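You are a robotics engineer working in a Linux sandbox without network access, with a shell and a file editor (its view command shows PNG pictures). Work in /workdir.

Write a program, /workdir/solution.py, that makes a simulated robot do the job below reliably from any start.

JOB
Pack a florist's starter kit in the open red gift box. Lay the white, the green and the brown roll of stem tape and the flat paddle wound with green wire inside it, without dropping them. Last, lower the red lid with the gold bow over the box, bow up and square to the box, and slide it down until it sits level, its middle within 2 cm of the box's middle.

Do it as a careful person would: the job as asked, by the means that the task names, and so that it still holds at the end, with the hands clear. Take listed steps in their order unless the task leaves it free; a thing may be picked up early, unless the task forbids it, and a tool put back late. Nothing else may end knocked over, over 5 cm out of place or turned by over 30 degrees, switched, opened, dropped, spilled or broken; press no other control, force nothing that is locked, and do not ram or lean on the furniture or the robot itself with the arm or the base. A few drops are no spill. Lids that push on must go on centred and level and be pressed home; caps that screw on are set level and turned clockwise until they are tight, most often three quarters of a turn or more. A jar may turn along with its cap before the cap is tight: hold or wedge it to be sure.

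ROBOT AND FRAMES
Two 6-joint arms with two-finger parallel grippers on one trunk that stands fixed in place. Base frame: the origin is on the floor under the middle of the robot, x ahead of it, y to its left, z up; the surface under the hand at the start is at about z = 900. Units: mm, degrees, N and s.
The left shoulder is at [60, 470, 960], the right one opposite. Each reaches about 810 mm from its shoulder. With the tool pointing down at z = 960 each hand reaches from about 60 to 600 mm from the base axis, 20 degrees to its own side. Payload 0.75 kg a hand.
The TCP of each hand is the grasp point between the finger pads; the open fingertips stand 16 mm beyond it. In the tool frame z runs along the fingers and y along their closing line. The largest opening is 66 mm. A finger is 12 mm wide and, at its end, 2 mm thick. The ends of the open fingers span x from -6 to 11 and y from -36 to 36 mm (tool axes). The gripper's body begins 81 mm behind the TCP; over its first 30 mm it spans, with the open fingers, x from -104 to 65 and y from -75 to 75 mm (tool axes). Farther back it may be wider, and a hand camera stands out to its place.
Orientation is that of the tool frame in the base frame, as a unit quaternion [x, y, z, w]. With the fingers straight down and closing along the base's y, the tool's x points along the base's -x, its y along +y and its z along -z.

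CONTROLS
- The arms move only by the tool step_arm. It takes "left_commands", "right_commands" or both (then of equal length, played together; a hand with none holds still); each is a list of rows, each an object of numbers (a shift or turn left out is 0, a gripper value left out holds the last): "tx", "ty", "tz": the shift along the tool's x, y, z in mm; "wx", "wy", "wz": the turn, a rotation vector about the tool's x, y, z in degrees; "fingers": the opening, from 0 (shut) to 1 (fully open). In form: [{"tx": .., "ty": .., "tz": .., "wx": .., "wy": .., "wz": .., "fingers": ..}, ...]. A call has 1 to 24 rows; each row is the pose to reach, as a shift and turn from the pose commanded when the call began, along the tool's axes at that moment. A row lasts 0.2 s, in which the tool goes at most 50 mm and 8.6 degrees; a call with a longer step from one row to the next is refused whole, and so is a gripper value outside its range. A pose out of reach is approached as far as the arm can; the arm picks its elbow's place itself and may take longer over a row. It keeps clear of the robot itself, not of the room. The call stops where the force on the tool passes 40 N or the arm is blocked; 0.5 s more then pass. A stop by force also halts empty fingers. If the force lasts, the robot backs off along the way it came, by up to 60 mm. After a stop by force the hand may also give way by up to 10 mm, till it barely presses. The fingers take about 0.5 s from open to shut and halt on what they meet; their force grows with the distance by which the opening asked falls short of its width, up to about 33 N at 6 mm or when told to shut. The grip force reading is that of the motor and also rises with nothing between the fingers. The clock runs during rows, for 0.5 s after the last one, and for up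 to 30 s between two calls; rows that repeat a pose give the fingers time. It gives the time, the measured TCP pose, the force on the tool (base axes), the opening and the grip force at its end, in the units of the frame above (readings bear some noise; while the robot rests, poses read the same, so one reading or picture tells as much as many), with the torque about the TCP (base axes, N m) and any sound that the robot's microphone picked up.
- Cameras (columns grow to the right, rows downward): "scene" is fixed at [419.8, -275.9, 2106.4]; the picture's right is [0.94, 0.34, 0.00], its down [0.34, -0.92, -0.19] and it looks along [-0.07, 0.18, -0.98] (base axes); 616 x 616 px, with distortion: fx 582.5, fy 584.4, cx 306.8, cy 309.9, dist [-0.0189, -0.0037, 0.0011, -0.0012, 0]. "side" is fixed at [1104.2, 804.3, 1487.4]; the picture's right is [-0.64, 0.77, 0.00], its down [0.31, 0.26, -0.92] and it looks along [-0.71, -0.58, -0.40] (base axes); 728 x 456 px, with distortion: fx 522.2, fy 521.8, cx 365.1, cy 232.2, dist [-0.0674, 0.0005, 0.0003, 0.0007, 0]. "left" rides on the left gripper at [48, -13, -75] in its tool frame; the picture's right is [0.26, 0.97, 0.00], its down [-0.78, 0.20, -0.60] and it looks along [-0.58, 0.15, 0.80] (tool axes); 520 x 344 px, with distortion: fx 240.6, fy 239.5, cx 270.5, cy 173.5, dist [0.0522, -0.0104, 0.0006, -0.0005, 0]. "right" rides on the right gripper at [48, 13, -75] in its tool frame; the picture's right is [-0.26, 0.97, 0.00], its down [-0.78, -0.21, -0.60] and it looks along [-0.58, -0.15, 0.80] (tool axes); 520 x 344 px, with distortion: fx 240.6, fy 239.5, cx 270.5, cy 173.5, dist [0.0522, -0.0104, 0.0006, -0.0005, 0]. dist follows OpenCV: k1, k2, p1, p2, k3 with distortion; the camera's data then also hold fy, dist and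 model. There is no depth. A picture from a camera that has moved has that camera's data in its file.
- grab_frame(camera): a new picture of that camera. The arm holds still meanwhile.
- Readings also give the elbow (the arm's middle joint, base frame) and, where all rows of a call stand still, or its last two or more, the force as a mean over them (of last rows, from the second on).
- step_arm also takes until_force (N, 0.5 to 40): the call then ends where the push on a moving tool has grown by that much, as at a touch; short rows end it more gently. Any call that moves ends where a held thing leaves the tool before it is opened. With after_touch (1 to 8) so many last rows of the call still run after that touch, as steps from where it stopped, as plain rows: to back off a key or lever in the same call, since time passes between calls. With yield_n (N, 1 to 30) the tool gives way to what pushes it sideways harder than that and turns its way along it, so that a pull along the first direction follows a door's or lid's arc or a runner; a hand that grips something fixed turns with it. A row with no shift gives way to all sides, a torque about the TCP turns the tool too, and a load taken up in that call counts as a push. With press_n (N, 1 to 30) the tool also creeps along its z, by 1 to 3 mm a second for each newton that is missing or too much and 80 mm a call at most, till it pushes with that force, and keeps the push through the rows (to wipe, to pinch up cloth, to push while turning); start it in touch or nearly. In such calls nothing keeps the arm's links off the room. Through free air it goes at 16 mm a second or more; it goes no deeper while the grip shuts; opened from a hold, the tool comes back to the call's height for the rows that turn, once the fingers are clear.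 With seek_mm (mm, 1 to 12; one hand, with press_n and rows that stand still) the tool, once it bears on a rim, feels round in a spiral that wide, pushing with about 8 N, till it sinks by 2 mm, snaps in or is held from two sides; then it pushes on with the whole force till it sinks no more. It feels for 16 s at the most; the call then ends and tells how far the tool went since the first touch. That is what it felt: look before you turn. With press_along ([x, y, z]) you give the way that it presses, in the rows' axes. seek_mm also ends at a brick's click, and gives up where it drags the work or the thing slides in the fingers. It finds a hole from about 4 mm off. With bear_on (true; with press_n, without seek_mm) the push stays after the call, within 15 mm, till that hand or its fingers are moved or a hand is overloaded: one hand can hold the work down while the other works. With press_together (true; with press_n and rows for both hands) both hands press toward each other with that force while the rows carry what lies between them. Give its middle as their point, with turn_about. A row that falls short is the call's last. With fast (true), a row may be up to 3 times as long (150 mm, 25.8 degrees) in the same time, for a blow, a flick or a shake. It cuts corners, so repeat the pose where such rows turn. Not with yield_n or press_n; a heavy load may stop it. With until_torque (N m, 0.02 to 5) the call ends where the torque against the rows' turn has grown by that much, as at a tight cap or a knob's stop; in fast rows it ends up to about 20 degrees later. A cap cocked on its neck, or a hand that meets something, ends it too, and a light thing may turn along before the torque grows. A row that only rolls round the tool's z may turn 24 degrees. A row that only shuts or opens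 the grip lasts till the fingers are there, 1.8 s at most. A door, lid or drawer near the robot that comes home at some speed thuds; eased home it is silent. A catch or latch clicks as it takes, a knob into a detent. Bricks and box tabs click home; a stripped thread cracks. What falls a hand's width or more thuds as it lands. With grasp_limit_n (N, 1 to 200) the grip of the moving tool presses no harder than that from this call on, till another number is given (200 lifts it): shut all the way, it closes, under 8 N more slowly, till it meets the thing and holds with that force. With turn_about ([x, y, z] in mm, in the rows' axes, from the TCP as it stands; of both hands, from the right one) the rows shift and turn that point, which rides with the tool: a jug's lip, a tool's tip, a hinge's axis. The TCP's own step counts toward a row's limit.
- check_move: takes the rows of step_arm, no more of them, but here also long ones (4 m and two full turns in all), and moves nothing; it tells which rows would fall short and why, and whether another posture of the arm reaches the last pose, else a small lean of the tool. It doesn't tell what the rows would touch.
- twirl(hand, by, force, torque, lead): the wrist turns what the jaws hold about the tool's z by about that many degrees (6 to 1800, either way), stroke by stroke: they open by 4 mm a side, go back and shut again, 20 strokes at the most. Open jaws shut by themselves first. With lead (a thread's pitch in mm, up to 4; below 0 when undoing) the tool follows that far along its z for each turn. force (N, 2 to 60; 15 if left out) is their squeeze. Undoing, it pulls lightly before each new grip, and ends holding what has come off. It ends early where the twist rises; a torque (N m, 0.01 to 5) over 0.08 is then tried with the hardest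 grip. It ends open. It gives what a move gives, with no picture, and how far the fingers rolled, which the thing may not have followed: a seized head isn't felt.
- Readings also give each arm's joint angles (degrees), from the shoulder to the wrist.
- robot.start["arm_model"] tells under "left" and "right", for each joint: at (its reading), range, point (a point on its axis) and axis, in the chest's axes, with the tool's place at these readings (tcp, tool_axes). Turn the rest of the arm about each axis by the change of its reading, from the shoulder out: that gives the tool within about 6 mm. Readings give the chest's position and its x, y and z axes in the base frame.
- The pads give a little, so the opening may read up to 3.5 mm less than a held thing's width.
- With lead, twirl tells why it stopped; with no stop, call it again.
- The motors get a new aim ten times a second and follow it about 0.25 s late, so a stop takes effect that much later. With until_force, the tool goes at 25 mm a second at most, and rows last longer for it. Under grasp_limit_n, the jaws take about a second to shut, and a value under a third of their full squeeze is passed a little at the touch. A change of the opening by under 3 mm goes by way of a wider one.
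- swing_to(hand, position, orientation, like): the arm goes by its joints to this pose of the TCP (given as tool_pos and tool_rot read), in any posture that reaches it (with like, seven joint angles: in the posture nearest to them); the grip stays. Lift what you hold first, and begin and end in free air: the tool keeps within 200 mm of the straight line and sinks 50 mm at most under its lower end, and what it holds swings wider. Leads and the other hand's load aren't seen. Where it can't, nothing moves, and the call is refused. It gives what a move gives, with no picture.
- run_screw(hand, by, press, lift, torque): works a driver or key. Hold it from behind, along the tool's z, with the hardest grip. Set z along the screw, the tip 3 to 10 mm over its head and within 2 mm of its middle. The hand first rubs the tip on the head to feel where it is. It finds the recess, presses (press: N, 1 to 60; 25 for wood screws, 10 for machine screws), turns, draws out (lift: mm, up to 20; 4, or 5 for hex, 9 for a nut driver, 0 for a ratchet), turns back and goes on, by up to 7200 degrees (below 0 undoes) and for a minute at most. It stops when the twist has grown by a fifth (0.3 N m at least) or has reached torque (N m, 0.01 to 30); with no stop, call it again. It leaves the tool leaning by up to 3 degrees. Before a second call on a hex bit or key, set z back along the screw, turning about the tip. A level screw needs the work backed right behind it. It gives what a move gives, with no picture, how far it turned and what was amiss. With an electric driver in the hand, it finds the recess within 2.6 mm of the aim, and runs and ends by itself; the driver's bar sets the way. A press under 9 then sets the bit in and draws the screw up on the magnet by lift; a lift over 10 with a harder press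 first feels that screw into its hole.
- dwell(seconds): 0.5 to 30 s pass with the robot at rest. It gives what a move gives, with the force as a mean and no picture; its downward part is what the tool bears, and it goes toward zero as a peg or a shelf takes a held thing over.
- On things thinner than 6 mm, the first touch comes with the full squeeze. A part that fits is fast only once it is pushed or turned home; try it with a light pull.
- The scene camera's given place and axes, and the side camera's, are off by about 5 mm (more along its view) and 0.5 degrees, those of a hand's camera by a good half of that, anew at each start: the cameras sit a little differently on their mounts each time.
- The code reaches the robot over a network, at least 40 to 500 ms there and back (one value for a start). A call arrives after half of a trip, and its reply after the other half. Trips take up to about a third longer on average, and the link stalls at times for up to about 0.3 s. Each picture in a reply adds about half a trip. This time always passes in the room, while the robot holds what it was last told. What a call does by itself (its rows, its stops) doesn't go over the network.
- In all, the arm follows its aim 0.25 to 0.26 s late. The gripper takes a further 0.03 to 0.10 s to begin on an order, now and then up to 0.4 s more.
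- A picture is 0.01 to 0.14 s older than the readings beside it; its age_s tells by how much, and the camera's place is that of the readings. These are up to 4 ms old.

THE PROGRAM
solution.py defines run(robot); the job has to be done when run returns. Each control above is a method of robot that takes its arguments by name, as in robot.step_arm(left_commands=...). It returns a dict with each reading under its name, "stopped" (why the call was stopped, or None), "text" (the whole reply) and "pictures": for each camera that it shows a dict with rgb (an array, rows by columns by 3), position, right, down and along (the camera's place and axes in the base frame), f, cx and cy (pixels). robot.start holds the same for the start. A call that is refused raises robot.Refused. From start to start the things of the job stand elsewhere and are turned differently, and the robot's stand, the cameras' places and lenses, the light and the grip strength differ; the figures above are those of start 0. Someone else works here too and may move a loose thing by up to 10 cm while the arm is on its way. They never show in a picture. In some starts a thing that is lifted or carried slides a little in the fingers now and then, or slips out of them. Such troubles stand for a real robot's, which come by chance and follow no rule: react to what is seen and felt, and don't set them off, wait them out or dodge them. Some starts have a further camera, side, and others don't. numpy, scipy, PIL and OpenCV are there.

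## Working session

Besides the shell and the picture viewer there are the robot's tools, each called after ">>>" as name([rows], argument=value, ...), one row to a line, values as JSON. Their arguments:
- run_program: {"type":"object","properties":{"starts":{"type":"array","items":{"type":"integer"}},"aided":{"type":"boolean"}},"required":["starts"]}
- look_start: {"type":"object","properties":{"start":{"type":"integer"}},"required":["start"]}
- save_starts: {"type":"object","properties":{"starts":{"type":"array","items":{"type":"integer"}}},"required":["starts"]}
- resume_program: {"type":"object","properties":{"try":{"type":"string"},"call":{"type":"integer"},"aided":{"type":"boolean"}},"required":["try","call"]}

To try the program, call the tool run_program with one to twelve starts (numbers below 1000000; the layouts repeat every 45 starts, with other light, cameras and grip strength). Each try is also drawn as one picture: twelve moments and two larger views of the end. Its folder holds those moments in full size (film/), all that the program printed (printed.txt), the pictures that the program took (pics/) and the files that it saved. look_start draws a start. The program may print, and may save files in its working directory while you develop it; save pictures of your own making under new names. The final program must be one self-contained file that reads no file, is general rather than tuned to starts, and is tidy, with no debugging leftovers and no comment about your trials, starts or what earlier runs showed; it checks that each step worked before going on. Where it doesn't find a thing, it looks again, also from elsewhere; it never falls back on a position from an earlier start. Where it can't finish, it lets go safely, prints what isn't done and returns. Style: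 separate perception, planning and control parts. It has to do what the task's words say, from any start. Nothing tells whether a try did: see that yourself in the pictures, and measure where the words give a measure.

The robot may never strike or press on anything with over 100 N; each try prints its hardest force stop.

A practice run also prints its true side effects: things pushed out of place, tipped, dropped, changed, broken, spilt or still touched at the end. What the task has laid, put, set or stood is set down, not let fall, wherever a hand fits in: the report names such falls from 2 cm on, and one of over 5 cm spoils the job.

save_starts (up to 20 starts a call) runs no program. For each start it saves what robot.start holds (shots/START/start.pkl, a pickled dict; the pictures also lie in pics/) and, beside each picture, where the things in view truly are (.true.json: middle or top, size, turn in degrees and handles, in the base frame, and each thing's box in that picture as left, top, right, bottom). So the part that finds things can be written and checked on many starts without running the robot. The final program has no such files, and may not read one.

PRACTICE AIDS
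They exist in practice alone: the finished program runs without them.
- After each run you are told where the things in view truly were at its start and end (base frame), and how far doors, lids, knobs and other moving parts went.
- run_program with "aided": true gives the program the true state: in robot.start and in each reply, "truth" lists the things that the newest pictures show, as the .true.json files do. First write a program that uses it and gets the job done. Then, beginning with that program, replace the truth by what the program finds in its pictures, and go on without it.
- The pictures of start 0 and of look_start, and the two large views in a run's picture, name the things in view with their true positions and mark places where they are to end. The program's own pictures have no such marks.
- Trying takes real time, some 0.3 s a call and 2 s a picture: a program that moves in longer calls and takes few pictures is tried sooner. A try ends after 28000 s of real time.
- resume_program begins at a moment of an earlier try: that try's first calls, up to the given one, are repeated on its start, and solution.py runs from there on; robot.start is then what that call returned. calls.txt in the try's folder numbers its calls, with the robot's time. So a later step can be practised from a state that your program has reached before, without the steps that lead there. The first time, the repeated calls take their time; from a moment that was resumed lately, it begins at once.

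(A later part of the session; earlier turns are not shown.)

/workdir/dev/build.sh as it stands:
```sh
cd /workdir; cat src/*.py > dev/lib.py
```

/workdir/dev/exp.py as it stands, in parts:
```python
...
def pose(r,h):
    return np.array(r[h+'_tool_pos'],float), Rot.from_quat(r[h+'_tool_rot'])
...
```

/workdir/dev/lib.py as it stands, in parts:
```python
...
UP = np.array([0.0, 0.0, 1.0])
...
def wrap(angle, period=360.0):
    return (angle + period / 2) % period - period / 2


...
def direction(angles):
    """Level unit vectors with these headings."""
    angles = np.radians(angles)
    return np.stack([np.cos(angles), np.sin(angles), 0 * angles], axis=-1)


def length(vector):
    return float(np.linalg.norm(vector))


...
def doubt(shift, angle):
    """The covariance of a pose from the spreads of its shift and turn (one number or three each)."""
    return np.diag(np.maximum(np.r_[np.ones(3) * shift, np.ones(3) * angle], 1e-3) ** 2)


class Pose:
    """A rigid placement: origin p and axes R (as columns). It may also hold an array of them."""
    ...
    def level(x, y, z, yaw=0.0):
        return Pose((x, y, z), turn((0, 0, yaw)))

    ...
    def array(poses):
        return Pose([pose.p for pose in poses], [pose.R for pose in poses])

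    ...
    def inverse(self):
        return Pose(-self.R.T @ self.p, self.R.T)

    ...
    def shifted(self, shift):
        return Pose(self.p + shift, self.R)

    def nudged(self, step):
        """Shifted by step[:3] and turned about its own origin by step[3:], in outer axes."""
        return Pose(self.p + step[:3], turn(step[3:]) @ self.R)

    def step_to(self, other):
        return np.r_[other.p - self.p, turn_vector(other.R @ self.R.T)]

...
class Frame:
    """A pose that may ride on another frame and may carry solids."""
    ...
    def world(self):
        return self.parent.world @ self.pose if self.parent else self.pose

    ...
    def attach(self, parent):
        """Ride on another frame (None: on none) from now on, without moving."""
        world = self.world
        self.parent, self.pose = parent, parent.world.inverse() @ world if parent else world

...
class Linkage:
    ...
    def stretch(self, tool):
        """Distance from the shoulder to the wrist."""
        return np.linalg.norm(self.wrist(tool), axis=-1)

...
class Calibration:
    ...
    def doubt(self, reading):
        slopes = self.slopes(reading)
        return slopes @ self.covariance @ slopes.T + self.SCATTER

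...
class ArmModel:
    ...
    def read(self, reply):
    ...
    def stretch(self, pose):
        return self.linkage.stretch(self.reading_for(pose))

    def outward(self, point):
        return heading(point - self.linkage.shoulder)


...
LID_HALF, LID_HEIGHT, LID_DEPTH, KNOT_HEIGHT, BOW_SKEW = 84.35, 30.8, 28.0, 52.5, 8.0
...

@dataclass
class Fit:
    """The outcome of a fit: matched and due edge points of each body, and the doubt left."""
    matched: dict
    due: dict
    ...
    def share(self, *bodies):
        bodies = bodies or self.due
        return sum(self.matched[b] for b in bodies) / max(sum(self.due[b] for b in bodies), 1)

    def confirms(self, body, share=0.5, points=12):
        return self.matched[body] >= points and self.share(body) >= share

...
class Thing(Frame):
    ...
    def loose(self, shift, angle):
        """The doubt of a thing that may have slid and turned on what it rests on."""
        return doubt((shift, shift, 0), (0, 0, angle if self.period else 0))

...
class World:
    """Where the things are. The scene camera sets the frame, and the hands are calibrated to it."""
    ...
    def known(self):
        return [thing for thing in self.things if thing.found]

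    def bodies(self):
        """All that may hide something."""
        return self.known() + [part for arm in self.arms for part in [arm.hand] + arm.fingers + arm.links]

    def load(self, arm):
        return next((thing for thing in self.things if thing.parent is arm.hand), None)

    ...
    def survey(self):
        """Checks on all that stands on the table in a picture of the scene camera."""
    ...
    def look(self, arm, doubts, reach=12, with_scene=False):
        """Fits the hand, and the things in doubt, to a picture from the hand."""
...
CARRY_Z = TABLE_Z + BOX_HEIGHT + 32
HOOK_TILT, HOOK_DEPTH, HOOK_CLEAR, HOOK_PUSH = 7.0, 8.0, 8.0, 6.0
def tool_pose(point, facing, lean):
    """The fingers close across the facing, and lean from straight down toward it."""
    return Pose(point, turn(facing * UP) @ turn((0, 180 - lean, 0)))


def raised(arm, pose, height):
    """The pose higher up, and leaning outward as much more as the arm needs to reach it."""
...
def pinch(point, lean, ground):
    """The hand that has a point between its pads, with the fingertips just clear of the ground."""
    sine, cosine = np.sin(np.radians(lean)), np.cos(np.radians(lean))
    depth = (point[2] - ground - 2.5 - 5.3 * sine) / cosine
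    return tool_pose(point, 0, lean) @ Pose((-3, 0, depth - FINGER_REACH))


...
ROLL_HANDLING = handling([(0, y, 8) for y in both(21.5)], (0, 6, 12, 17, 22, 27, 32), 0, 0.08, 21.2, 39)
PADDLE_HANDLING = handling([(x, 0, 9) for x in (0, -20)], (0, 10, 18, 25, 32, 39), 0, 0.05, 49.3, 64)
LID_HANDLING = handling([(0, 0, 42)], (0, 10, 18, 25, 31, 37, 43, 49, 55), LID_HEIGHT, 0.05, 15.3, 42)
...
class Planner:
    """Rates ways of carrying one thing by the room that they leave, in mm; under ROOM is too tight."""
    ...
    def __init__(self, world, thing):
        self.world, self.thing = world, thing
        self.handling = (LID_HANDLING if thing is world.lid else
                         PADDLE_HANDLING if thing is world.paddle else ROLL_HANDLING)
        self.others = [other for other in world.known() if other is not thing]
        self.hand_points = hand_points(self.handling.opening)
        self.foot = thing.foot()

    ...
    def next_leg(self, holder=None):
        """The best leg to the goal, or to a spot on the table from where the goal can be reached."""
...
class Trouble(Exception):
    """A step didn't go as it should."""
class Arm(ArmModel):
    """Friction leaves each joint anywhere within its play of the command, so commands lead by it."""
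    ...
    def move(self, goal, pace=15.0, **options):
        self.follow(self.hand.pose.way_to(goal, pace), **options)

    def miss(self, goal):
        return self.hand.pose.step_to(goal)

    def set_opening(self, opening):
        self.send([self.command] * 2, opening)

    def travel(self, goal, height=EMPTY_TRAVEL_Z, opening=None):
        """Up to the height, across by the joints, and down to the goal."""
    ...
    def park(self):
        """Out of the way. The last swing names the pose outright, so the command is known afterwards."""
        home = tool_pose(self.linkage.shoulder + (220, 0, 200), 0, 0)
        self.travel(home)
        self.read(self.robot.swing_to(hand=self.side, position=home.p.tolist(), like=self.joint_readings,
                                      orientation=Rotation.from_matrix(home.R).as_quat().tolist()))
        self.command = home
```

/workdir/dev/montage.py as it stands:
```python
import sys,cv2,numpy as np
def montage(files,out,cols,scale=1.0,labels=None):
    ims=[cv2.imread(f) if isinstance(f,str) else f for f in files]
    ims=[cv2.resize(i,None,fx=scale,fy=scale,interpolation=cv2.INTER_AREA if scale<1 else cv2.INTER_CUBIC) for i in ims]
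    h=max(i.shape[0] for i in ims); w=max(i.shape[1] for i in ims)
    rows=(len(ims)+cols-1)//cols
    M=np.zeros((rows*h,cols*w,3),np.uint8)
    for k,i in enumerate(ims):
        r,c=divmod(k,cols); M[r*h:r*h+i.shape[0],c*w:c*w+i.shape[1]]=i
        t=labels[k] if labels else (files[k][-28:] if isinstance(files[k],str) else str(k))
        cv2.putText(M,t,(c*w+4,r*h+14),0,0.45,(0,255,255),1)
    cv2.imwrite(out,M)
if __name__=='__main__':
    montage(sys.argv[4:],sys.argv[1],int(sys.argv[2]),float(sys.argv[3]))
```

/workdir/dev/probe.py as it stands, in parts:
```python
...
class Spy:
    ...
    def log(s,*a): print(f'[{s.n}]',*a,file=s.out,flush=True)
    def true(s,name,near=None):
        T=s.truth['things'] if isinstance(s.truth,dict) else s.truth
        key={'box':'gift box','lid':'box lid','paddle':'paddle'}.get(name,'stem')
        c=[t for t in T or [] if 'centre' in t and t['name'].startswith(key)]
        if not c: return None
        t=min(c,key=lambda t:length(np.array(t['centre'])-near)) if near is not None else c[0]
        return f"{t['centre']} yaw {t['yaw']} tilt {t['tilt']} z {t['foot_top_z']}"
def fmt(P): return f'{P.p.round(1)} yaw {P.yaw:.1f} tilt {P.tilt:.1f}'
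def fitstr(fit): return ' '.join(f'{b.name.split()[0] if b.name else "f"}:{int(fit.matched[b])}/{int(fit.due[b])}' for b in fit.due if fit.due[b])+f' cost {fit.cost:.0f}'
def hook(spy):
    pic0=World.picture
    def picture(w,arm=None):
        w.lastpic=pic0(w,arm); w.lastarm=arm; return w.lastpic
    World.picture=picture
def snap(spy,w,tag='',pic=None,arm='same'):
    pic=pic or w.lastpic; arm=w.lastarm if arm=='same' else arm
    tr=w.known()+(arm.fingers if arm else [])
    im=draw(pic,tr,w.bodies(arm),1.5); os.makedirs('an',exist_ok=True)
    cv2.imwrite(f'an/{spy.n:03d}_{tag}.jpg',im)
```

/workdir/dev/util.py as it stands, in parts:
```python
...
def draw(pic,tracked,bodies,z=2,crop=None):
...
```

```bash
cd /workdir; sed -i 's/tr=w.known()+(arm.fingers if arm else \[\])/tr=w.known()+(arm.fingers if arm else [])/; s/w.bodies(arm)/w.bodies()/' dev/probe.py; cat > solution.py <<'EOF'
import sys; sys.path.insert(0,'/workdir/dev')
from probe import *
def run(robot):
    R=Spy(robot); hook(R); log=R.log
    arms=[Arm(R,s) for s in ('left','right')]; w=World(R,arms)
    for a in arms: a.park()
    w.survey(); a=arms[1]; t=w.lid
    az=a.outward(w.box.pose.p)
    a.travel(raised(a,tool_pose(a.linkage.shoulder+direction(az)*480+UP*120,az,0),0),opening=42); f=w.look(a,{},44); log('lookout',fitstr(f))
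    for o,lean in ((90,30),(45,35),(60,35),(25,35),(-45,20)):
      try:
        if abs(wrap(t.pose.yaw-az))>90: t.pose=t.pose@Pose.level(0,0,0,180)
        grip=Pose.level(0,0,0,o)@pinch((0,0,42),lean,LID_HEIGHT); goal=lambda: t.pose@grip
        log('---',o,lean,a.stretch(goal()),R.true('lid'))
        a.travel(raised(a,goal(),60),1000,opening=46)
        for h in (28,12):
            f=w.look(a,{t:t.loose(3,3)}); a.move(raised(a,goal(),h),8)
        a.move(goal(),4,touching=True); log(0,'miss',a.miss(goal()),'F',a.force,R.true('lid'))
        w.picture(a); snap(R,w,'down')
        a.set_opening(0); w.picture(a); snap(R,w,'shut'); log('shut',a.opening,R.last[a.side+'_finger_force'],R.true('lid'))
        base=a.hand.pose; t.attach(a.hand); a.move(raised(a,base,40),10)
        t0=t.pose; f=w.look(a,{t:doubt(3,15)},40); log('held',a.opening,fitstr(f),'in hand',t0.step_to(t.pose),fmt(t.world),R.true('lid')); snap(R,w,'held')
        a.move(base.shifted(-2*UP),5,touching=True); a.set_opening(46); t.attach(None); t.pose=Pose.level(*t.pose.p[:2],900,t.pose.yaw)
        a.move(raised(a,base,50),8); f=w.look(a,{t:t.loose(5,20)},40); log('put',fitstr(f),fmt(t.pose),R.true('lid'))
      except Trouble as e: log('TROUBLE',e)
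    a.park()
EOF
```

```text
(no output)
```

>>> run_program(starts=[14], aided=true)

```text
start 14: the program ran to its end; ended at 185 s after 84 calls; force stops 0; side effects: none; picture: runs/009_start14/film.png
truly, at the start (base frame, mm): stem tape middle [595.0, 161.0, 906.0], turned 9.0 degrees; gift box top [496.0, 13.0, 904.0], turned -180.0 degrees; stem tape middle [407.0, 254.0, 906.0], turned 123.0 degrees; stem tape middle [320.0, 35.0, 906.0], turned 19.0 degrees; paddle of florist wire middle [312.0, -82.0, 909.0], turned -10.0 degrees; box lid middle [471.0, -233.0, 926.0], turned 10.0 degrees; gift box middle [496.0, 13.0, 936.0], turned -180.0 degrees
truly, at the end (base frame, mm): stem tape middle [595.0, 161.0, 906.0], turned 9.0 degrees; gift box top [496.0, 13.0, 904.0], turned -180.0 degrees; stem tape middle [407.0, 254.0, 906.0], turned 123.0 degrees; stem tape middle [320.0, 35.0, 906.0], turned 19.0 degrees; paddle of florist wire middle [312.0, -82.0, 909.0], turned -10.0 degrees; box lid middle [396.0, -228.0, 926.0], turned 18.0 degrees; gift box middle [496.0, 13.0, 936.0], turned -180.0 degrees
```

```bash
cd /workdir; d=$(ls -d runs/*_start14 | tail -1); cut -c1-220 $d/log.txt; python3 dev/montage.py v/a.png 5 0.5 $d/an/*_down.jpg $d/an/*_shut.jpg $d/an/*_held.jpg
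```

```text
[7] lookout box:232/249 lid:174/191 white:18/19 brown:59/59 paddle:41/71 cost 1
[7] --- 90 30 477.0890664467798 [471.0, -233.0, 926.0] yaw 10.0 tilt 0 z [900.0, 952.0]
[13] 0 miss [ 0.17 -0.68  0.17 -0.18 -0.26 -0.16] F [2.7 0.3 5.9] [398.0, -231.0, 926.0] yaw 19.0 tilt 0 z [900.0, 952.0]
[16] shut 0.0 25.9 [398.0, -231.0, 926.0] yaw 19.0 tilt 0 z [900.0, 952.0]
[18] held 0.0 lid:14/178 paddle:26/30 cost 1 in hand [0. 0. 0. 0. 0. 0.] [ 472.8 -230.1  936.1] yaw 10.1 tilt 0.6 [398.0, -231.0, 926.0] yaw 19.0 tilt 0 z [900.0, 952.0]
[22] put box:206/301 lid:0/274 paddle:13/19 cost 4 [ 469.6 -233.3  900. ] yaw 10.1 tilt 0.0 [398.0, -231.0, 926.0] yaw 19.0 tilt 0 z [900.0, 952.0]
[22] --- 45 35 398.20344698549184 [398.0, -231.0, 926.0] yaw 19.0 tilt 0 z [900.0, 952.0]
[28] 0 miss [-1.27  0.04 -0.1   0.06 -0.03  0.03] F [2.4 1.6 6.4] [398.0, -231.0, 926.0] yaw 19.0 tilt 0 z [900.0, 952.0]
[31] shut 0.2 24.5 [398.0, -231.0, 926.0] yaw 19.0 tilt 0 z [900.0, 952.0]
[33] held 0.2 box:144/170 lid:73/242 green:12/20 cost 18 in hand [0. 0. 0. 0. 0. 0.] [ 469.3 -232.6  938.3] yaw 10.4 tilt 0.7 [398.0, -231.0, 926.0] yaw 19.0 tilt 0 z [900.0, 952.0]
[37] put box:238/247 lid:0/273 cost 5 [ 472.3 -234.7  900. ] yaw 9.9 tilt 0.0 [398.0, -231.0, 926.0] yaw 19.0 tilt 0 z [900.0, 952.0]
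[37] --- 60 35 418.6822188408482 [398.0, -231.0, 926.0] yaw 19.0 tilt 0 z [900.0, 952.0]
[43] 0 miss [ 0.04 -0.66 -0.24  0.03 -0.12 -0.04] F [ 2.3 -1.1  6.1] [398.0, -231.0, 926.0] yaw 19.0 tilt 0 z [900.0, 952.0]
[46] shut 0.0 22.8 [398.0, -231.0, 926.0] yaw 19.0 tilt 0 z [900.0, 952.0]
[48] held 0.0 box:45/45 lid:45/220 brown:22/30 paddle:15/22 cost 8 in hand [0. 0. 0. 0. 0. 0.] [ 473.  -234.8  937.6] yaw 9.7 tilt 0.3 [398.0, -231.0, 926.0] yaw 19.0 tilt 0 z [900.0, 952.0]
[52] put box:227/280 lid:0/262 brown:22/22 paddle:24/39 cost 0 [ 471.9 -234.4  900. ] yaw 9.7 tilt 0.0 [398.0, -231.0, 926.0] yaw 19.0 tilt 0 z [900.0, 952.0]
[52] --- 25 35 386.9877174050541 [398.0, -231.0, 926.0] yaw 19.0 tilt 0 z [900.0, 952.0]
[58] 0 miss [-0.53 -0.5   0.31 -0.19  0.16  0.17] F [1.3 1.7 7.4] [398.0, -231.0, 926.0] yaw 19.0 tilt 0 z [900.0, 952.0]
[61] shut 0.0 25.3 [399.0, -231.0, 926.0] yaw 19.0 tilt 0 z [900.0, 952.0]
[63] held 0.0 box:26/38 lid:29/198 cost 2 in hand [0. 0. 0. 0. 0. 0.] [ 470.5 -233.   937.4] yaw 9.9 tilt 0.5 [398.0, -231.0, 926.0] yaw 19.0 tilt 0 z [900.0, 952.0]
[67] put box:49/59 lid:0/303 cost 0 [ 474.4 -235.6  900. ] yaw 9.4 tilt 0.0 [396.0, -228.0, 926.0] yaw 18.0 tilt 0 z [900.0, 952.0]
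[67] --- -45 20 483.56202731083476 [396.0, -228.0, 926.0] yaw 18.0 tilt 0 z [900.0, 952.0]
[73] 0 miss [ 0.01 -1.2   0.2   0.02  0.14 -0.09] F [1.6 2.  5.8] [396.0, -228.0, 926.0] yaw 18.0 tilt 0 z [900.0, 952.0]
[76] shut 0.0 25.7 [396.0, -228.0, 926.0] yaw 18.0 tilt 0 z [900.0, 952.0]
[78] held 0.0 lid:27/143 cost 14 in hand [0. 0. 0. 0. 0. 0.] [ 475.  -235.3  937.3] yaw 9.7 tilt 0.5 [396.0, -228.0, 926.0] yaw 18.0 tilt 0 z [900.0, 952.0]
[82] put lid:1/300 cost 0 [ 474.9 -235.1  900. ] yaw 9.2 tilt 0.0 [396.0, -228.0, 926.0] yaw 18.0 tilt 0 z [900.0, 952.0]
```

View /workdir/v/a.png

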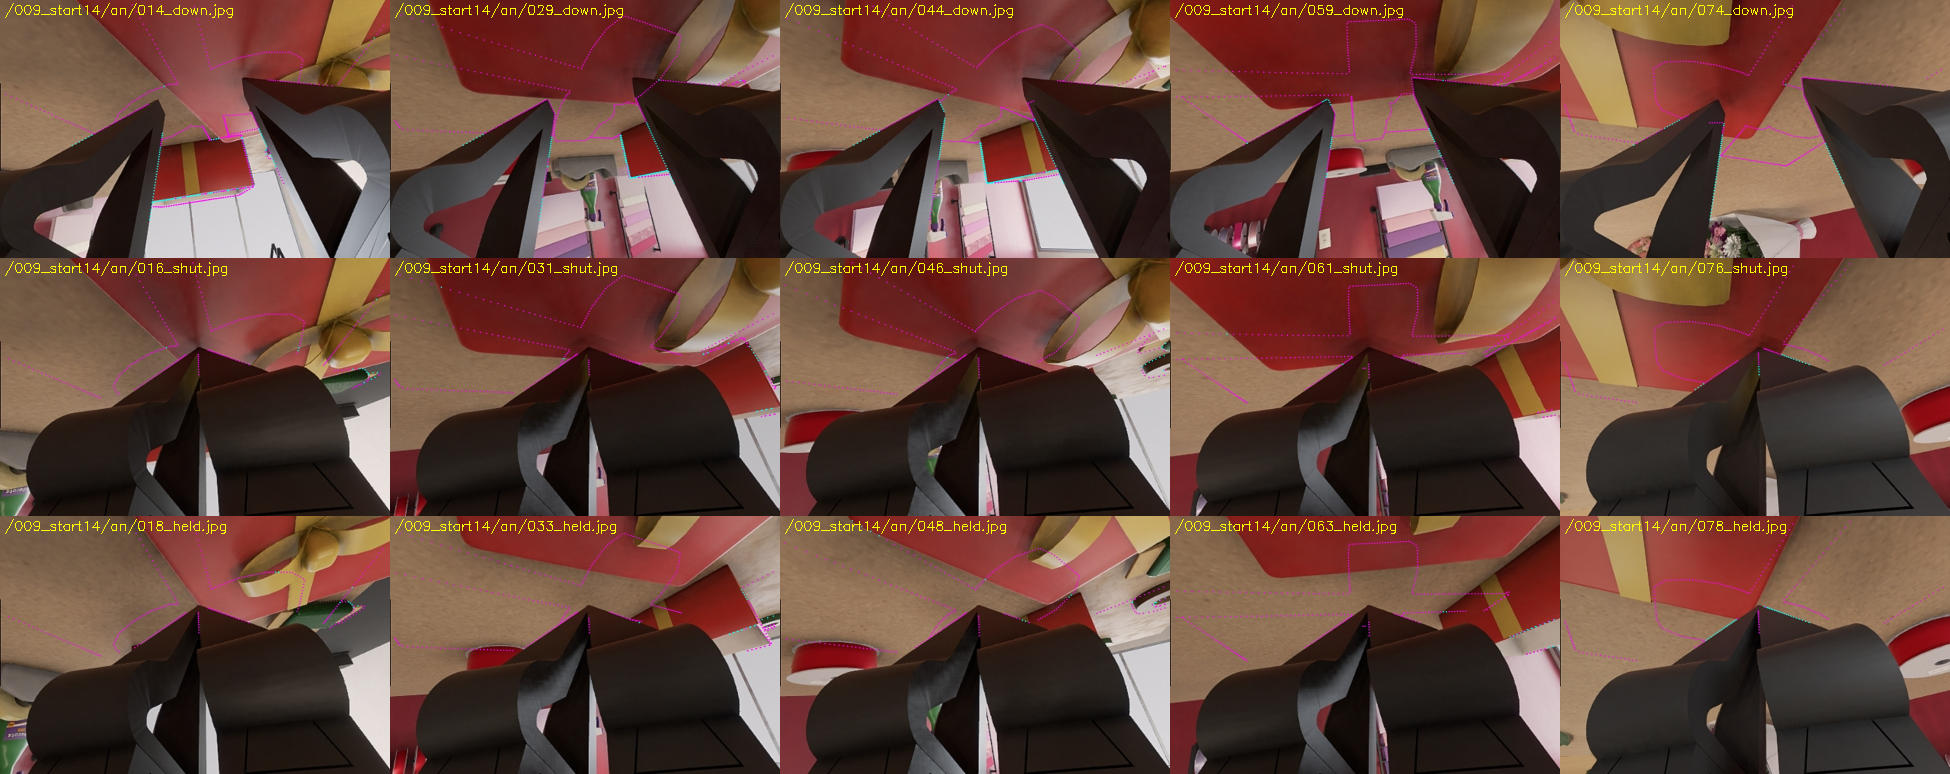

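```bash
cd /workdir; cat >> src/e_planning.py <<'EOF'


def hooked(level, shoulder, tilt, depth, out):
    """The lid near its level pose on the rim: its corner toward the shoulder tilted down and put
    depth below the rim and out from the box's corner."""
    corners = direction(level.yaw + np.arange(45, 360, 90))
    toward = corners[np.argmax(corners @ (shoulder - level.p))]
    pivot = Pose(level.p + toward * LID_HALF * np.sqrt(2))
    return pivot.nudged(np.r_[toward * out - UP * depth, np.cross(UP, toward) * tilt]) @ pivot.inverse() @ level
EOF
python3 - <<'EOF'
p='/workdir/src/e_planning.py'; s=open(p).read()
s=s.replace('''        self.handling = (LID_HANDLING if thing is world.lid else
                         PADDLE_HANDLING if thing is world.paddle else ROLL_HANDLING)
''','''        self.handling = handling_of(thing)
''')
s=s.replace('''

@dataclass
class Leg:''','''

def handling_of(thing):
    return {"lid": LID_HANDLING, "paddle": PADDLE_HANDLING}.get(thing.name, ROLL_HANDLING)


@dataclass
class Leg:''')
open(p,'w').write(s)
EOF
cat > src/g_job.py <<'EOF'


# ======================================================================================
# The job
# ======================================================================================

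class Job:
    ROUNDS = 30

    def __init__(self, robot):
        self.arms = [Arm(robot, side) for side in ("left", "right")]
        self.world = World(robot, self.arms)

    def expect(self, arm, doubts, **options):
        """Looks from the hand, and raises Trouble if a thing isn't about where it should be."""
        fit = self.world.look(arm, doubts, **options)
        for thing in doubts:
            if fit.due[thing] >= 25 and not fit.confirms(thing, 0.45):
                raise Trouble(f"the {thing.name} isn't where it was expected")

    def calibrate(self, arm):
        """Looks at the box from the hand, to learn where the hand truly is."""
        box, shoulder = self.world.box.pose.p, arm.linkage.shoulder
        distance = min(length((box - shoulder)[:2]) - 150, 490)
        for aside in (0, 14, -14):
            facing = arm.outward(box) + aside
            arm.travel(tool_pose(shoulder + direction(facing) * distance + 120 * UP, facing - 2 * aside, 0),
                       opening=40)
            if self.world.look(arm, {}, reach=44).share() > 0.6:
                break
        arm.park()

    def take(self, thing, leg):
        arm, ways = leg.arm, handling_of(thing)
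        thing.parent, thing.pose = None, leg.start
        arm.travel(raised(arm, thing.pose @ leg.grip, 70), opening=ways.opening)
        for height, pace in ((30, 10), (14, 6), (0, 4)):
            self.expect(arm, {thing: thing.loose(3, 3)})
            arm.move(raised(arm, thing.pose @ leg.grip, height), pace, touching=height == 0)
        arm.set_opening(0)
        if abs(arm.opening - ways.width) > 4:
            arm.set_opening(ways.opening)
            raise Trouble(f"the fingers missed the {thing.name}")
        thing.attach(arm.hand)
        arm.move(raised(arm, arm.hand.pose, 25), 8)

    def check_hold(self, arm, thing, leg, others=(), **options):
        """Measures how the thing lies in the fingers, and where the others are."""
        if arm.opening < 3:
            raise Trouble(f"the {thing.name} has left the fingers")
        doubts = {other: other.loose(1.5, 0.8) for other in others}
        self.expect(arm, {thing: doubt(2, 2.5), **doubts}, **options)
        slip = leg.grip.inverse().step_to(thing.pose)
        if length(slip[:3]) > 6 or length(slip[3:]) > 7:
            raise Trouble(f"the {thing.name} has slid in the fingers")

    def lay(self, thing, leg):
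        """Carries the thing over and sets it down, in the box or on the table."""
        arm, box = leg.arm, self.world.box
        spot = Frame(leg.end)
        spot.attach(box if leg.final else None)
        above = raised(arm, spot.world @ thing.pose.inverse(), CARRY_Z - spot.world.p[2])
        arm.travel(above, above.p[2])
        for height, pace in ((14, 8), (-2.5, 4)):
            self.check_hold(arm, thing, leg, [box] if leg.final else [])
            arm.move(raised(arm, spot.world @ thing.pose.inverse(), height), pace, touching=height < 0)
        self.let_go(arm, thing, spot)
        self.expect(arm, {thing: thing.loose(3, 3)})

    def let_go(self, arm, thing, spot):
        arm.set_opening(handling_of(thing).opening)
        thing.parent, thing.pose = spot.parent, spot.pose
        arm.move(raised(arm, arm.hand.pose, 45), 8)

    def close(self, lid, leg):
        """Hooks one corner of the lid over the box's, which squares the two, and slides it down."""
        arm, box = leg.arm, self.world.box
        rim = Frame(leg.end)
        rim.attach(box)

        def hand_for(tilt, depth, out):
            return hooked(rim.world, arm.linkage.shoulder, tilt, depth, out) @ lid.pose.inverse()

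        above = raised(arm, hand_for(HOOK_TILT, 0, HOOK_CLEAR), 32)
        arm.travel(above, above.p[2] - 8)
        self.check_hold(arm, lid, leg, [box], with_scene=True)
        arm.move(raised(arm, hand_for(HOOK_TILT, 0, HOOK_CLEAR), 8), 6)
        self.check_hold(arm, lid, leg, [box], with_scene=True)
        arm.move(hand_for(HOOK_TILT, HOOK_DEPTH, HOOK_CLEAR), 4)
        arm.move(hand_for(HOOK_TILT, HOOK_DEPTH, -HOOK_PUSH), 2.5)
        arm.move(hand_for(0, HOOK_DEPTH + 4, -HOOK_PUSH - 2), 2.5, touching=True)
        arm.move(hand_for(0, LID_DEPTH + 3, -HOOK_PUSH - 2), 3, touching=True)
        self.world.look(arm, {lid: doubt(2, 3), box: box.loose(6, 3)}, with_scene=True)
        seat = Frame(rim.pose.shifted(-LID_DEPTH * UP), box)
        if lid.world.tilt > 3 or lid.world.p[2] > seat.world.p[2] + 6:
            raise Trouble("the lid didn't go down")
        self.let_go(arm, lid, seat)

    def withdraw(self, arm):
        thing = self.world.load(arm)
        if thing and arm.opening < 3:
            thing.attach(None)
            thing.found, thing = False, None
        if thing:
            arm.move(raised(arm, arm.hand.pose, max(CARRY_Z - thing.world.p[2], 5)), 8)
        else:
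            arm.park()

    def undone(self):
        return [thing for thing in self.world.kit + [self.world.lid] if thing.parent is not self.world.box]

    def advance(self, thing):
        holder = next((arm for arm in self.arms if thing.parent is arm.hand), None)
        if not (thing.found and self.world.box.found):
            raise Trouble(f"the {thing.name} or the box can't be seen")
        leg = Planner(self.world, thing).next_leg(holder)
        if leg is None:
            raise Trouble(f"no way found to bring the {thing.name} to the box")
        try:
            if not holder:
                self.take(thing, leg)
                self.check_hold(leg.arm, thing, leg)
            if thing is self.world.lid and leg.final:
                self.close(thing, leg)
            else:
                self.lay(thing, leg)
        finally:
            self.withdraw(leg.arm)

    def do(self):
        for arm in self.arms:
            arm.park()
        self.world.survey()
        for arm in self.arms:
            self.calibrate(arm)
        for _ in range(self.ROUNDS):
            self.world.survey()
            if not self.undone():
                break
            try:
                self.advance(self.undone()[0])
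            except Trouble as trouble:
                print("Trying again:", trouble)


def run(robot):
    Job(robot).do()
EOF
sh dev/build.sh
cat > dev/probe.py <<'EOF'
"""dev only: wraps the robot to keep truth, logs to a file, saves annotated pictures"""
from util import *
import lib, os, time, traceback
class Spy:
    def __init__(s,robot):
        s.r=robot; s.start=robot.start; s.Refused=robot.Refused; s.truth=robot.start.get('truth'); s.n=0; s.last=robot.start; s.out=open('log.txt','w')
    def __getattr__(s,k):
        f=getattr(s.r,k)
        def g(**kw):
            r=f(**kw); s.n+=1
            if r.get('truth'): s.truth=r['truth']
            if k!='grab_frame': s.last=r
            if r.get('stopped'): s.log('STOPPED',r['stopped'][:260])
            for key in r:
                if 'sound' in key or 'heard' in key: s.log('SOUND',key,r[key])
            return r
        return g
    def log(s,*a): print(f'[{s.n}]',*a,file=s.out,flush=True)
    def true(s,name,near=None):
        if not s.truth: return ''
        T=s.truth['things'] if isinstance(s.truth,dict) else s.truth
        key={'box':'gift box','lid':'box lid','paddle':'paddle'}.get(name,'stem')
        c=[t for t in T or [] if 'centre' in t and t['name'].startswith(key)]
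        if not c: return 'T?'
        t=min(c,key=lambda t:length(np.array(t['centre'])-near)) if near is not None else c[0]
        return "T(%.0f %.0f z%.0f-%.0f y%.0f t%.0f)"%(*t['centre'][:2],*t['foot_top_z'],t['yaw'],t['tilt'])
def fmt(P): return '(%.1f %.1f %.1f y%.1f t%.1f)'%(*P.p,P.yaw,P.tilt)
def v(a): return '['+' '.join('%.1f'%x for x in a)+']'
def fitstr(fit): return ' '.join(f'{b.name.split()[0] if b.name else "f"}:{int(fit.matched[b])}/{int(fit.due[b])}' for b in fit.due if fit.due[b])+f' c{fit.cost:.0f}'
def wrapm(cls,name,after=None,before=None):
    f=getattr(cls,name)
    def g(self,*a,**k):
        b=before(self,*a,**k) if before else None
        r=f(self,*a,**k)
        if after: after(self,r,b,*a,**k)
        return r
    setattr(cls,name,g)
def snap(spy,w,tag='',pic=None,arm='same'):
    pic=pic or w.lastpic; arm=w.lastarm if arm=='same' else arm
    im=draw(pic,w.known()+(arm.fingers if arm else []),w.bodies(),1.5); os.makedirs('an',exist_ok=True)
    cv2.imwrite(f'an/{spy.n:03d}_{tag}.jpg',im)
def hook(R):
    log=R.log
    def pic(w,r,b,arm=None): w.lastpic,w.lastarm=r,arm; w.pics=(getattr(w,'pics',[])+[(r,arm)])[-2:]
    wrapm(World,'picture',pic)
    def look(w,fit,b,arm,doubts,**k):
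        log('look',fitstr(fit),'dh',v(b[0].step_to(arm.hand.pose)),*[f'{t.name.split()[0]} d{v(p.step_to(t.pose))} {fmt(t.world)} {R.true(t.name,t.world.p)}' for t,p in b[1].items()])
        for p,a in w.pics[-2 if k.get('with_scene') else -1:]: snap(R,w,'look' if a else 'scene',p,a)
    wrapm(World,'look',look,lambda w,arm,doubts,**k:(arm.hand.pose,{t:t.pose for t in doubts}))
    def survey(w,r,b):
        log('survey',*[f"{t.name.split()[0]}{fmt(t.world) if t.found else ' LOST'}{R.true(t.name,t.world.p)}" for t in w.things if not t.found or not b[t][1] or length(b[t][0].p-t.world.p)>2.5]); snap(R,w,'survey')
    wrapm(World,'survey',survey,lambda w:{t:(t.world,t.found) for t in w.things})
    def leg(p,l,b,*a,**k):
        log('=== PLAN',p.thing.name,l and f'{l.arm.side} lean {180-l.grip.tilt:.0f} final {l.final} merit {l.merit:.1f} end {fmt(l.end)} stretch {l.arm.stretch(l.start@l.grip):.0f} {l.arm.stretch(l.end@l.grip):.0f}','%.0fs'%(time.time()-b))
    wrapm(Planner,'next_leg',leg,lambda *a,**k:time.time())
    wrapm(Arm,'move',lambda a,r,b,goal,*x,**k: log('  miss',v(a.miss(goal)),'F',v(a.force),'w',a.opening))
    wrapm(Arm,'set_opening',lambda a,r,b,o: log('  opening',o,a.opening))
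    wrapm(Trouble,'__init__',lambda e,r,b,m: log('TROUBLE',m[:150]))
    def pr(*a): log('PRINT',*a); print(*a)
    lib.print=pr
EOF
cat > solution.py <<'EOF'
import sys; sys.path.insert(0,'/workdir/dev')
from probe import *
def run(robot):
    R=Spy(robot); hook(R); log=R.log
    J=Job(R); w=J.world; a=J.arms[1]; t=w.lid
    for x in J.arms: x.park()
    w.survey(); J.calibrate(a)
    LID_HANDLING.opening=48; LID_HANDLING.width=18
    todo=[(90,30),(45,35),(65,35),(25,35),(-45,20)]
    for k in range(7):
      if not todo: break
      o,lean=todo[0]
      try:
        az=a.outward(t.pose.p)
        if abs(wrap(t.pose.yaw+o-az))>90: t.pose=t.pose@Pose.level(0,0,0,180)
        grip=Pose.level(0,0,0,o)@pinch((0,0,42),lean,LID_HEIGHT); goal=lambda: t.pose@grip
        log('---',o,lean,a.stretch(goal()),R.true('lid'))
        a.travel(raised(a,goal(),60),1000,opening=46)
        for h in (28,12,0):
            J.expect(a,{t:t.loose(3,3)}); a.move(raised(a,goal(),h),6,touching=h<20)
        todo.pop(0); w.picture(a); snap(R,w,'down'); log('DOWN',R.true('lid'))
        a.set_opening(0); w.picture(a); snap(R,w,'shut'); log('SHUT',a.opening,R.true('lid'))
        base=a.hand.pose; t.attach(a.hand); a.move(raised(a,base,30),10)
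        w.look(a,{t:doubt(3,15)},reach=40); snap(R,w,'held');  log('HELD',a.opening,R.true('lid'))
        a.move(base.shifted(-2*UP),5,touching=True); a.set_opening(46); t.attach(None); t.pose=Pose.level(*t.pose.p[:2],900,t.pose.yaw)
        a.move(raised(a,base,50),8)
      except Trouble as e: pass
      a.park(); w.survey()
EOF
```

```text
(no output)
```

>>> run_program(starts=[3], aided=true)

```text
start 3: the program ran to its end; ended at 187 s after 99 calls; force stops 0; side effects: none; picture: runs/010_start3/film.png
truly, at the start (base frame, mm): stem tape middle [457.0, 183.0, 906.0], turned -70.0 degrees; gift box top [481.0, -58.0, 904.0], turned 4.0 degrees; stem tape middle [323.0, 75.0, 906.0], turned -18.0 degrees; stem tape middle [325.0, -41.0, 906.0], turned -38.0 degrees; paddle of florist wire middle [312.0, -192.0, 909.0], turned 104.0 degrees; box lid middle [502.0, -361.0, 926.0], turned -87.0 degrees; gift box middle [481.0, -58.0, 936.0], turned 4.0 degrees
truly, at the end (base frame, mm): stem tape middle [457.0, 183.0, 906.0], turned -70.0 degrees; gift box top [481.0, -58.0, 904.0], turned 4.0 degrees; stem tape middle [323.0, 75.0, 906.0], turned -18.0 degrees; stem tape middle [325.0, -41.0, 906.0], turned -38.0 degrees; paddle of florist wire middle [312.0, -192.0, 909.0], turned 104.0 degrees; box lid middle [521.0, -363.0, 926.0], turned -11.0 degrees; gift box middle [481.0, -58.0, 936.0], turned 4.0 degrees
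```

```bash
cd /workdir; d=$(ls -d runs/* | tail -1); grep -E -B1 "\-\-\-|DOWN|SHUT|HELD|TROUBLE|STOP|SOUND" $d/log.txt | grep -v "^--$" | cut -c1-200; python3 dev/montage.py v/a.png 5 0.5 $d/an/*_down.jpg $d/an/*_shut.jpg $d/an/*_held.jpg
```

```text
[7] look box:185/194 lid:82/85 green:16/16 brown:100/102 paddle:27/40 c2 dh [-4.2 6.5 -1.9 -0.4 -0.4 -2.2]
[9] --- 90 30 393.4717548826889 T(502 -361 z900-952 y-87 t0)
[16]   miss [-4.0 -1.5 -18.0 -0.3 2.6 -0.3] F [-2.3 0.6 21.7] w 45.9
[17] DOWN T(507 -360 z900-952 y-87 t0)
[18]   opening 0 14.7
[19] SHUT 14.7 T(507 -361 z900-952 y-87 t0)
[21] look lid:247/269 c2 dh [0.0 0.0 0.0 0.0 0.0 0.0] lid d[-3.5 -0.9 2.3 0.1 -0.1 0.1] (504.8 -355.1 927.7 y-86.3 t0.5) T(507 -363 z927-980 y-87 t0)
[21] HELD 14.7 T(507 -363 z927-980 y-87 t0)
[27] survey
[27] --- 45 35 435.7592170695469 T(509 -361 z900-952 y-87 t0)
[34]   miss [-0.4 0.4 -1.5 -0.0 0.1 0.3] F [3.6 0.9 5.8] w 46.0
[35] DOWN T(509 -361 z900-952 y-87 t0)
[36]   opening 0 14.9
[37] SHUT 14.9 T(509 -361 z900-952 y-43 t0)
[39] look lid:8/252 c0 dh [0.0 0.0 0.0 0.0 0.0 0.0] lid d[0.0 0.0 0.0 0.0 0.0 0.0] (505.6 -352.8 927.5 y-85.5 t0.6) T(508 -362 z927-981 y-43 t0)
[39] HELD 14.8 T(508 -362 z927-981 y-43 t0)
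[45] survey
[45] --- 65 35 378.75747895849196 T(509 -360 z900-952 y-43 t0)
[52]   miss [-4.1 -0.4 -13.3 -0.4 1.9 0.0] F [1.5 -1.7 18.6] w 45.6
[53] DOWN T(514 -359 z900-952 y-42 t0)
[54]   opening 0 21.1
[55] SHUT 21.1 T(515 -360 z900-952 y-30 t0)
[57] look box:12/12 lid:247/274 c4 dh [0.1 0.0 0.1 0.0 -0.0 -0.0] lid d[-3.7 -2.1 2.6 -7.7 -0.5 -10.2] (511.9 -355.0 927.7 y-29.8 t0.1) T(514 -362 z928-981 y-31 t0)
[57] HELD 21.1 T(514 -362 z928-981 y-31 t0)
[63] survey lid(516.8 -353.3 900.0 y-28.7 t0.0)T(519 -364 z900-952 y-29 t0)
[63] --- 25 35 393.4295963628758 T(519 -364 z900-952 y-29 t0)
[70]   miss [-0.6 0.3 0.3 0.3 -0.1 0.4] F [3.8 1.2 7.1] w 46.0
[71] DOWN T(519 -364 z900-952 y-29 t0)
[72]   opening 0 15.1
[73] SHUT 15.1 T(516 -363 z900-952 y-5 t0)
[75] look lid:14/288 c2 dh [0.0 0.0 0.0 0.0 0.0 0.0] lid d[0.0 0.0 0.0 0.0 0.0 0.0] (517.2 -355.8 927.9 y-28.5 t0.3) T(515 -363 z928-980 y-5 t0)
[75] HELD 15.1 T(515 -363 z928-980 y-5 t0)
[81] survey lid(514.1 -352.2 900.0 y-4.7 t0.0)T(517 -363 z900-952 y-5 t0)
[81] --- -45 20 477.68815858361694 T(517 -363 z900-952 y-5 t0)
[88]   miss [-1.3 0.3 -12.5 -0.2 1.7 0.3] F [5.7 4.1 21.9] w 44.8
[89] DOWN T(517 -363 z900-952 y-5 t0)
[90]   opening 0 30.2
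[91] SHUT 30.2 T(515 -365 z900-952 y-10 t0)
[93] look lid:263/275 c2 dh [0.0 0.0 0.0 0.0 0.0 0.0] lid d[-1.3 3.0 1.7 1.7 -0.2 4.9] (517.1 -355.3 925.0 y-9.8 t0.2) T(519 -364 z925-977 y-11 t0)
[93] HELD 21.2 T(519 -364 z925-977 y-11 t0)grep: warning: stray \ before -
grep: warning: stray \ before -
```

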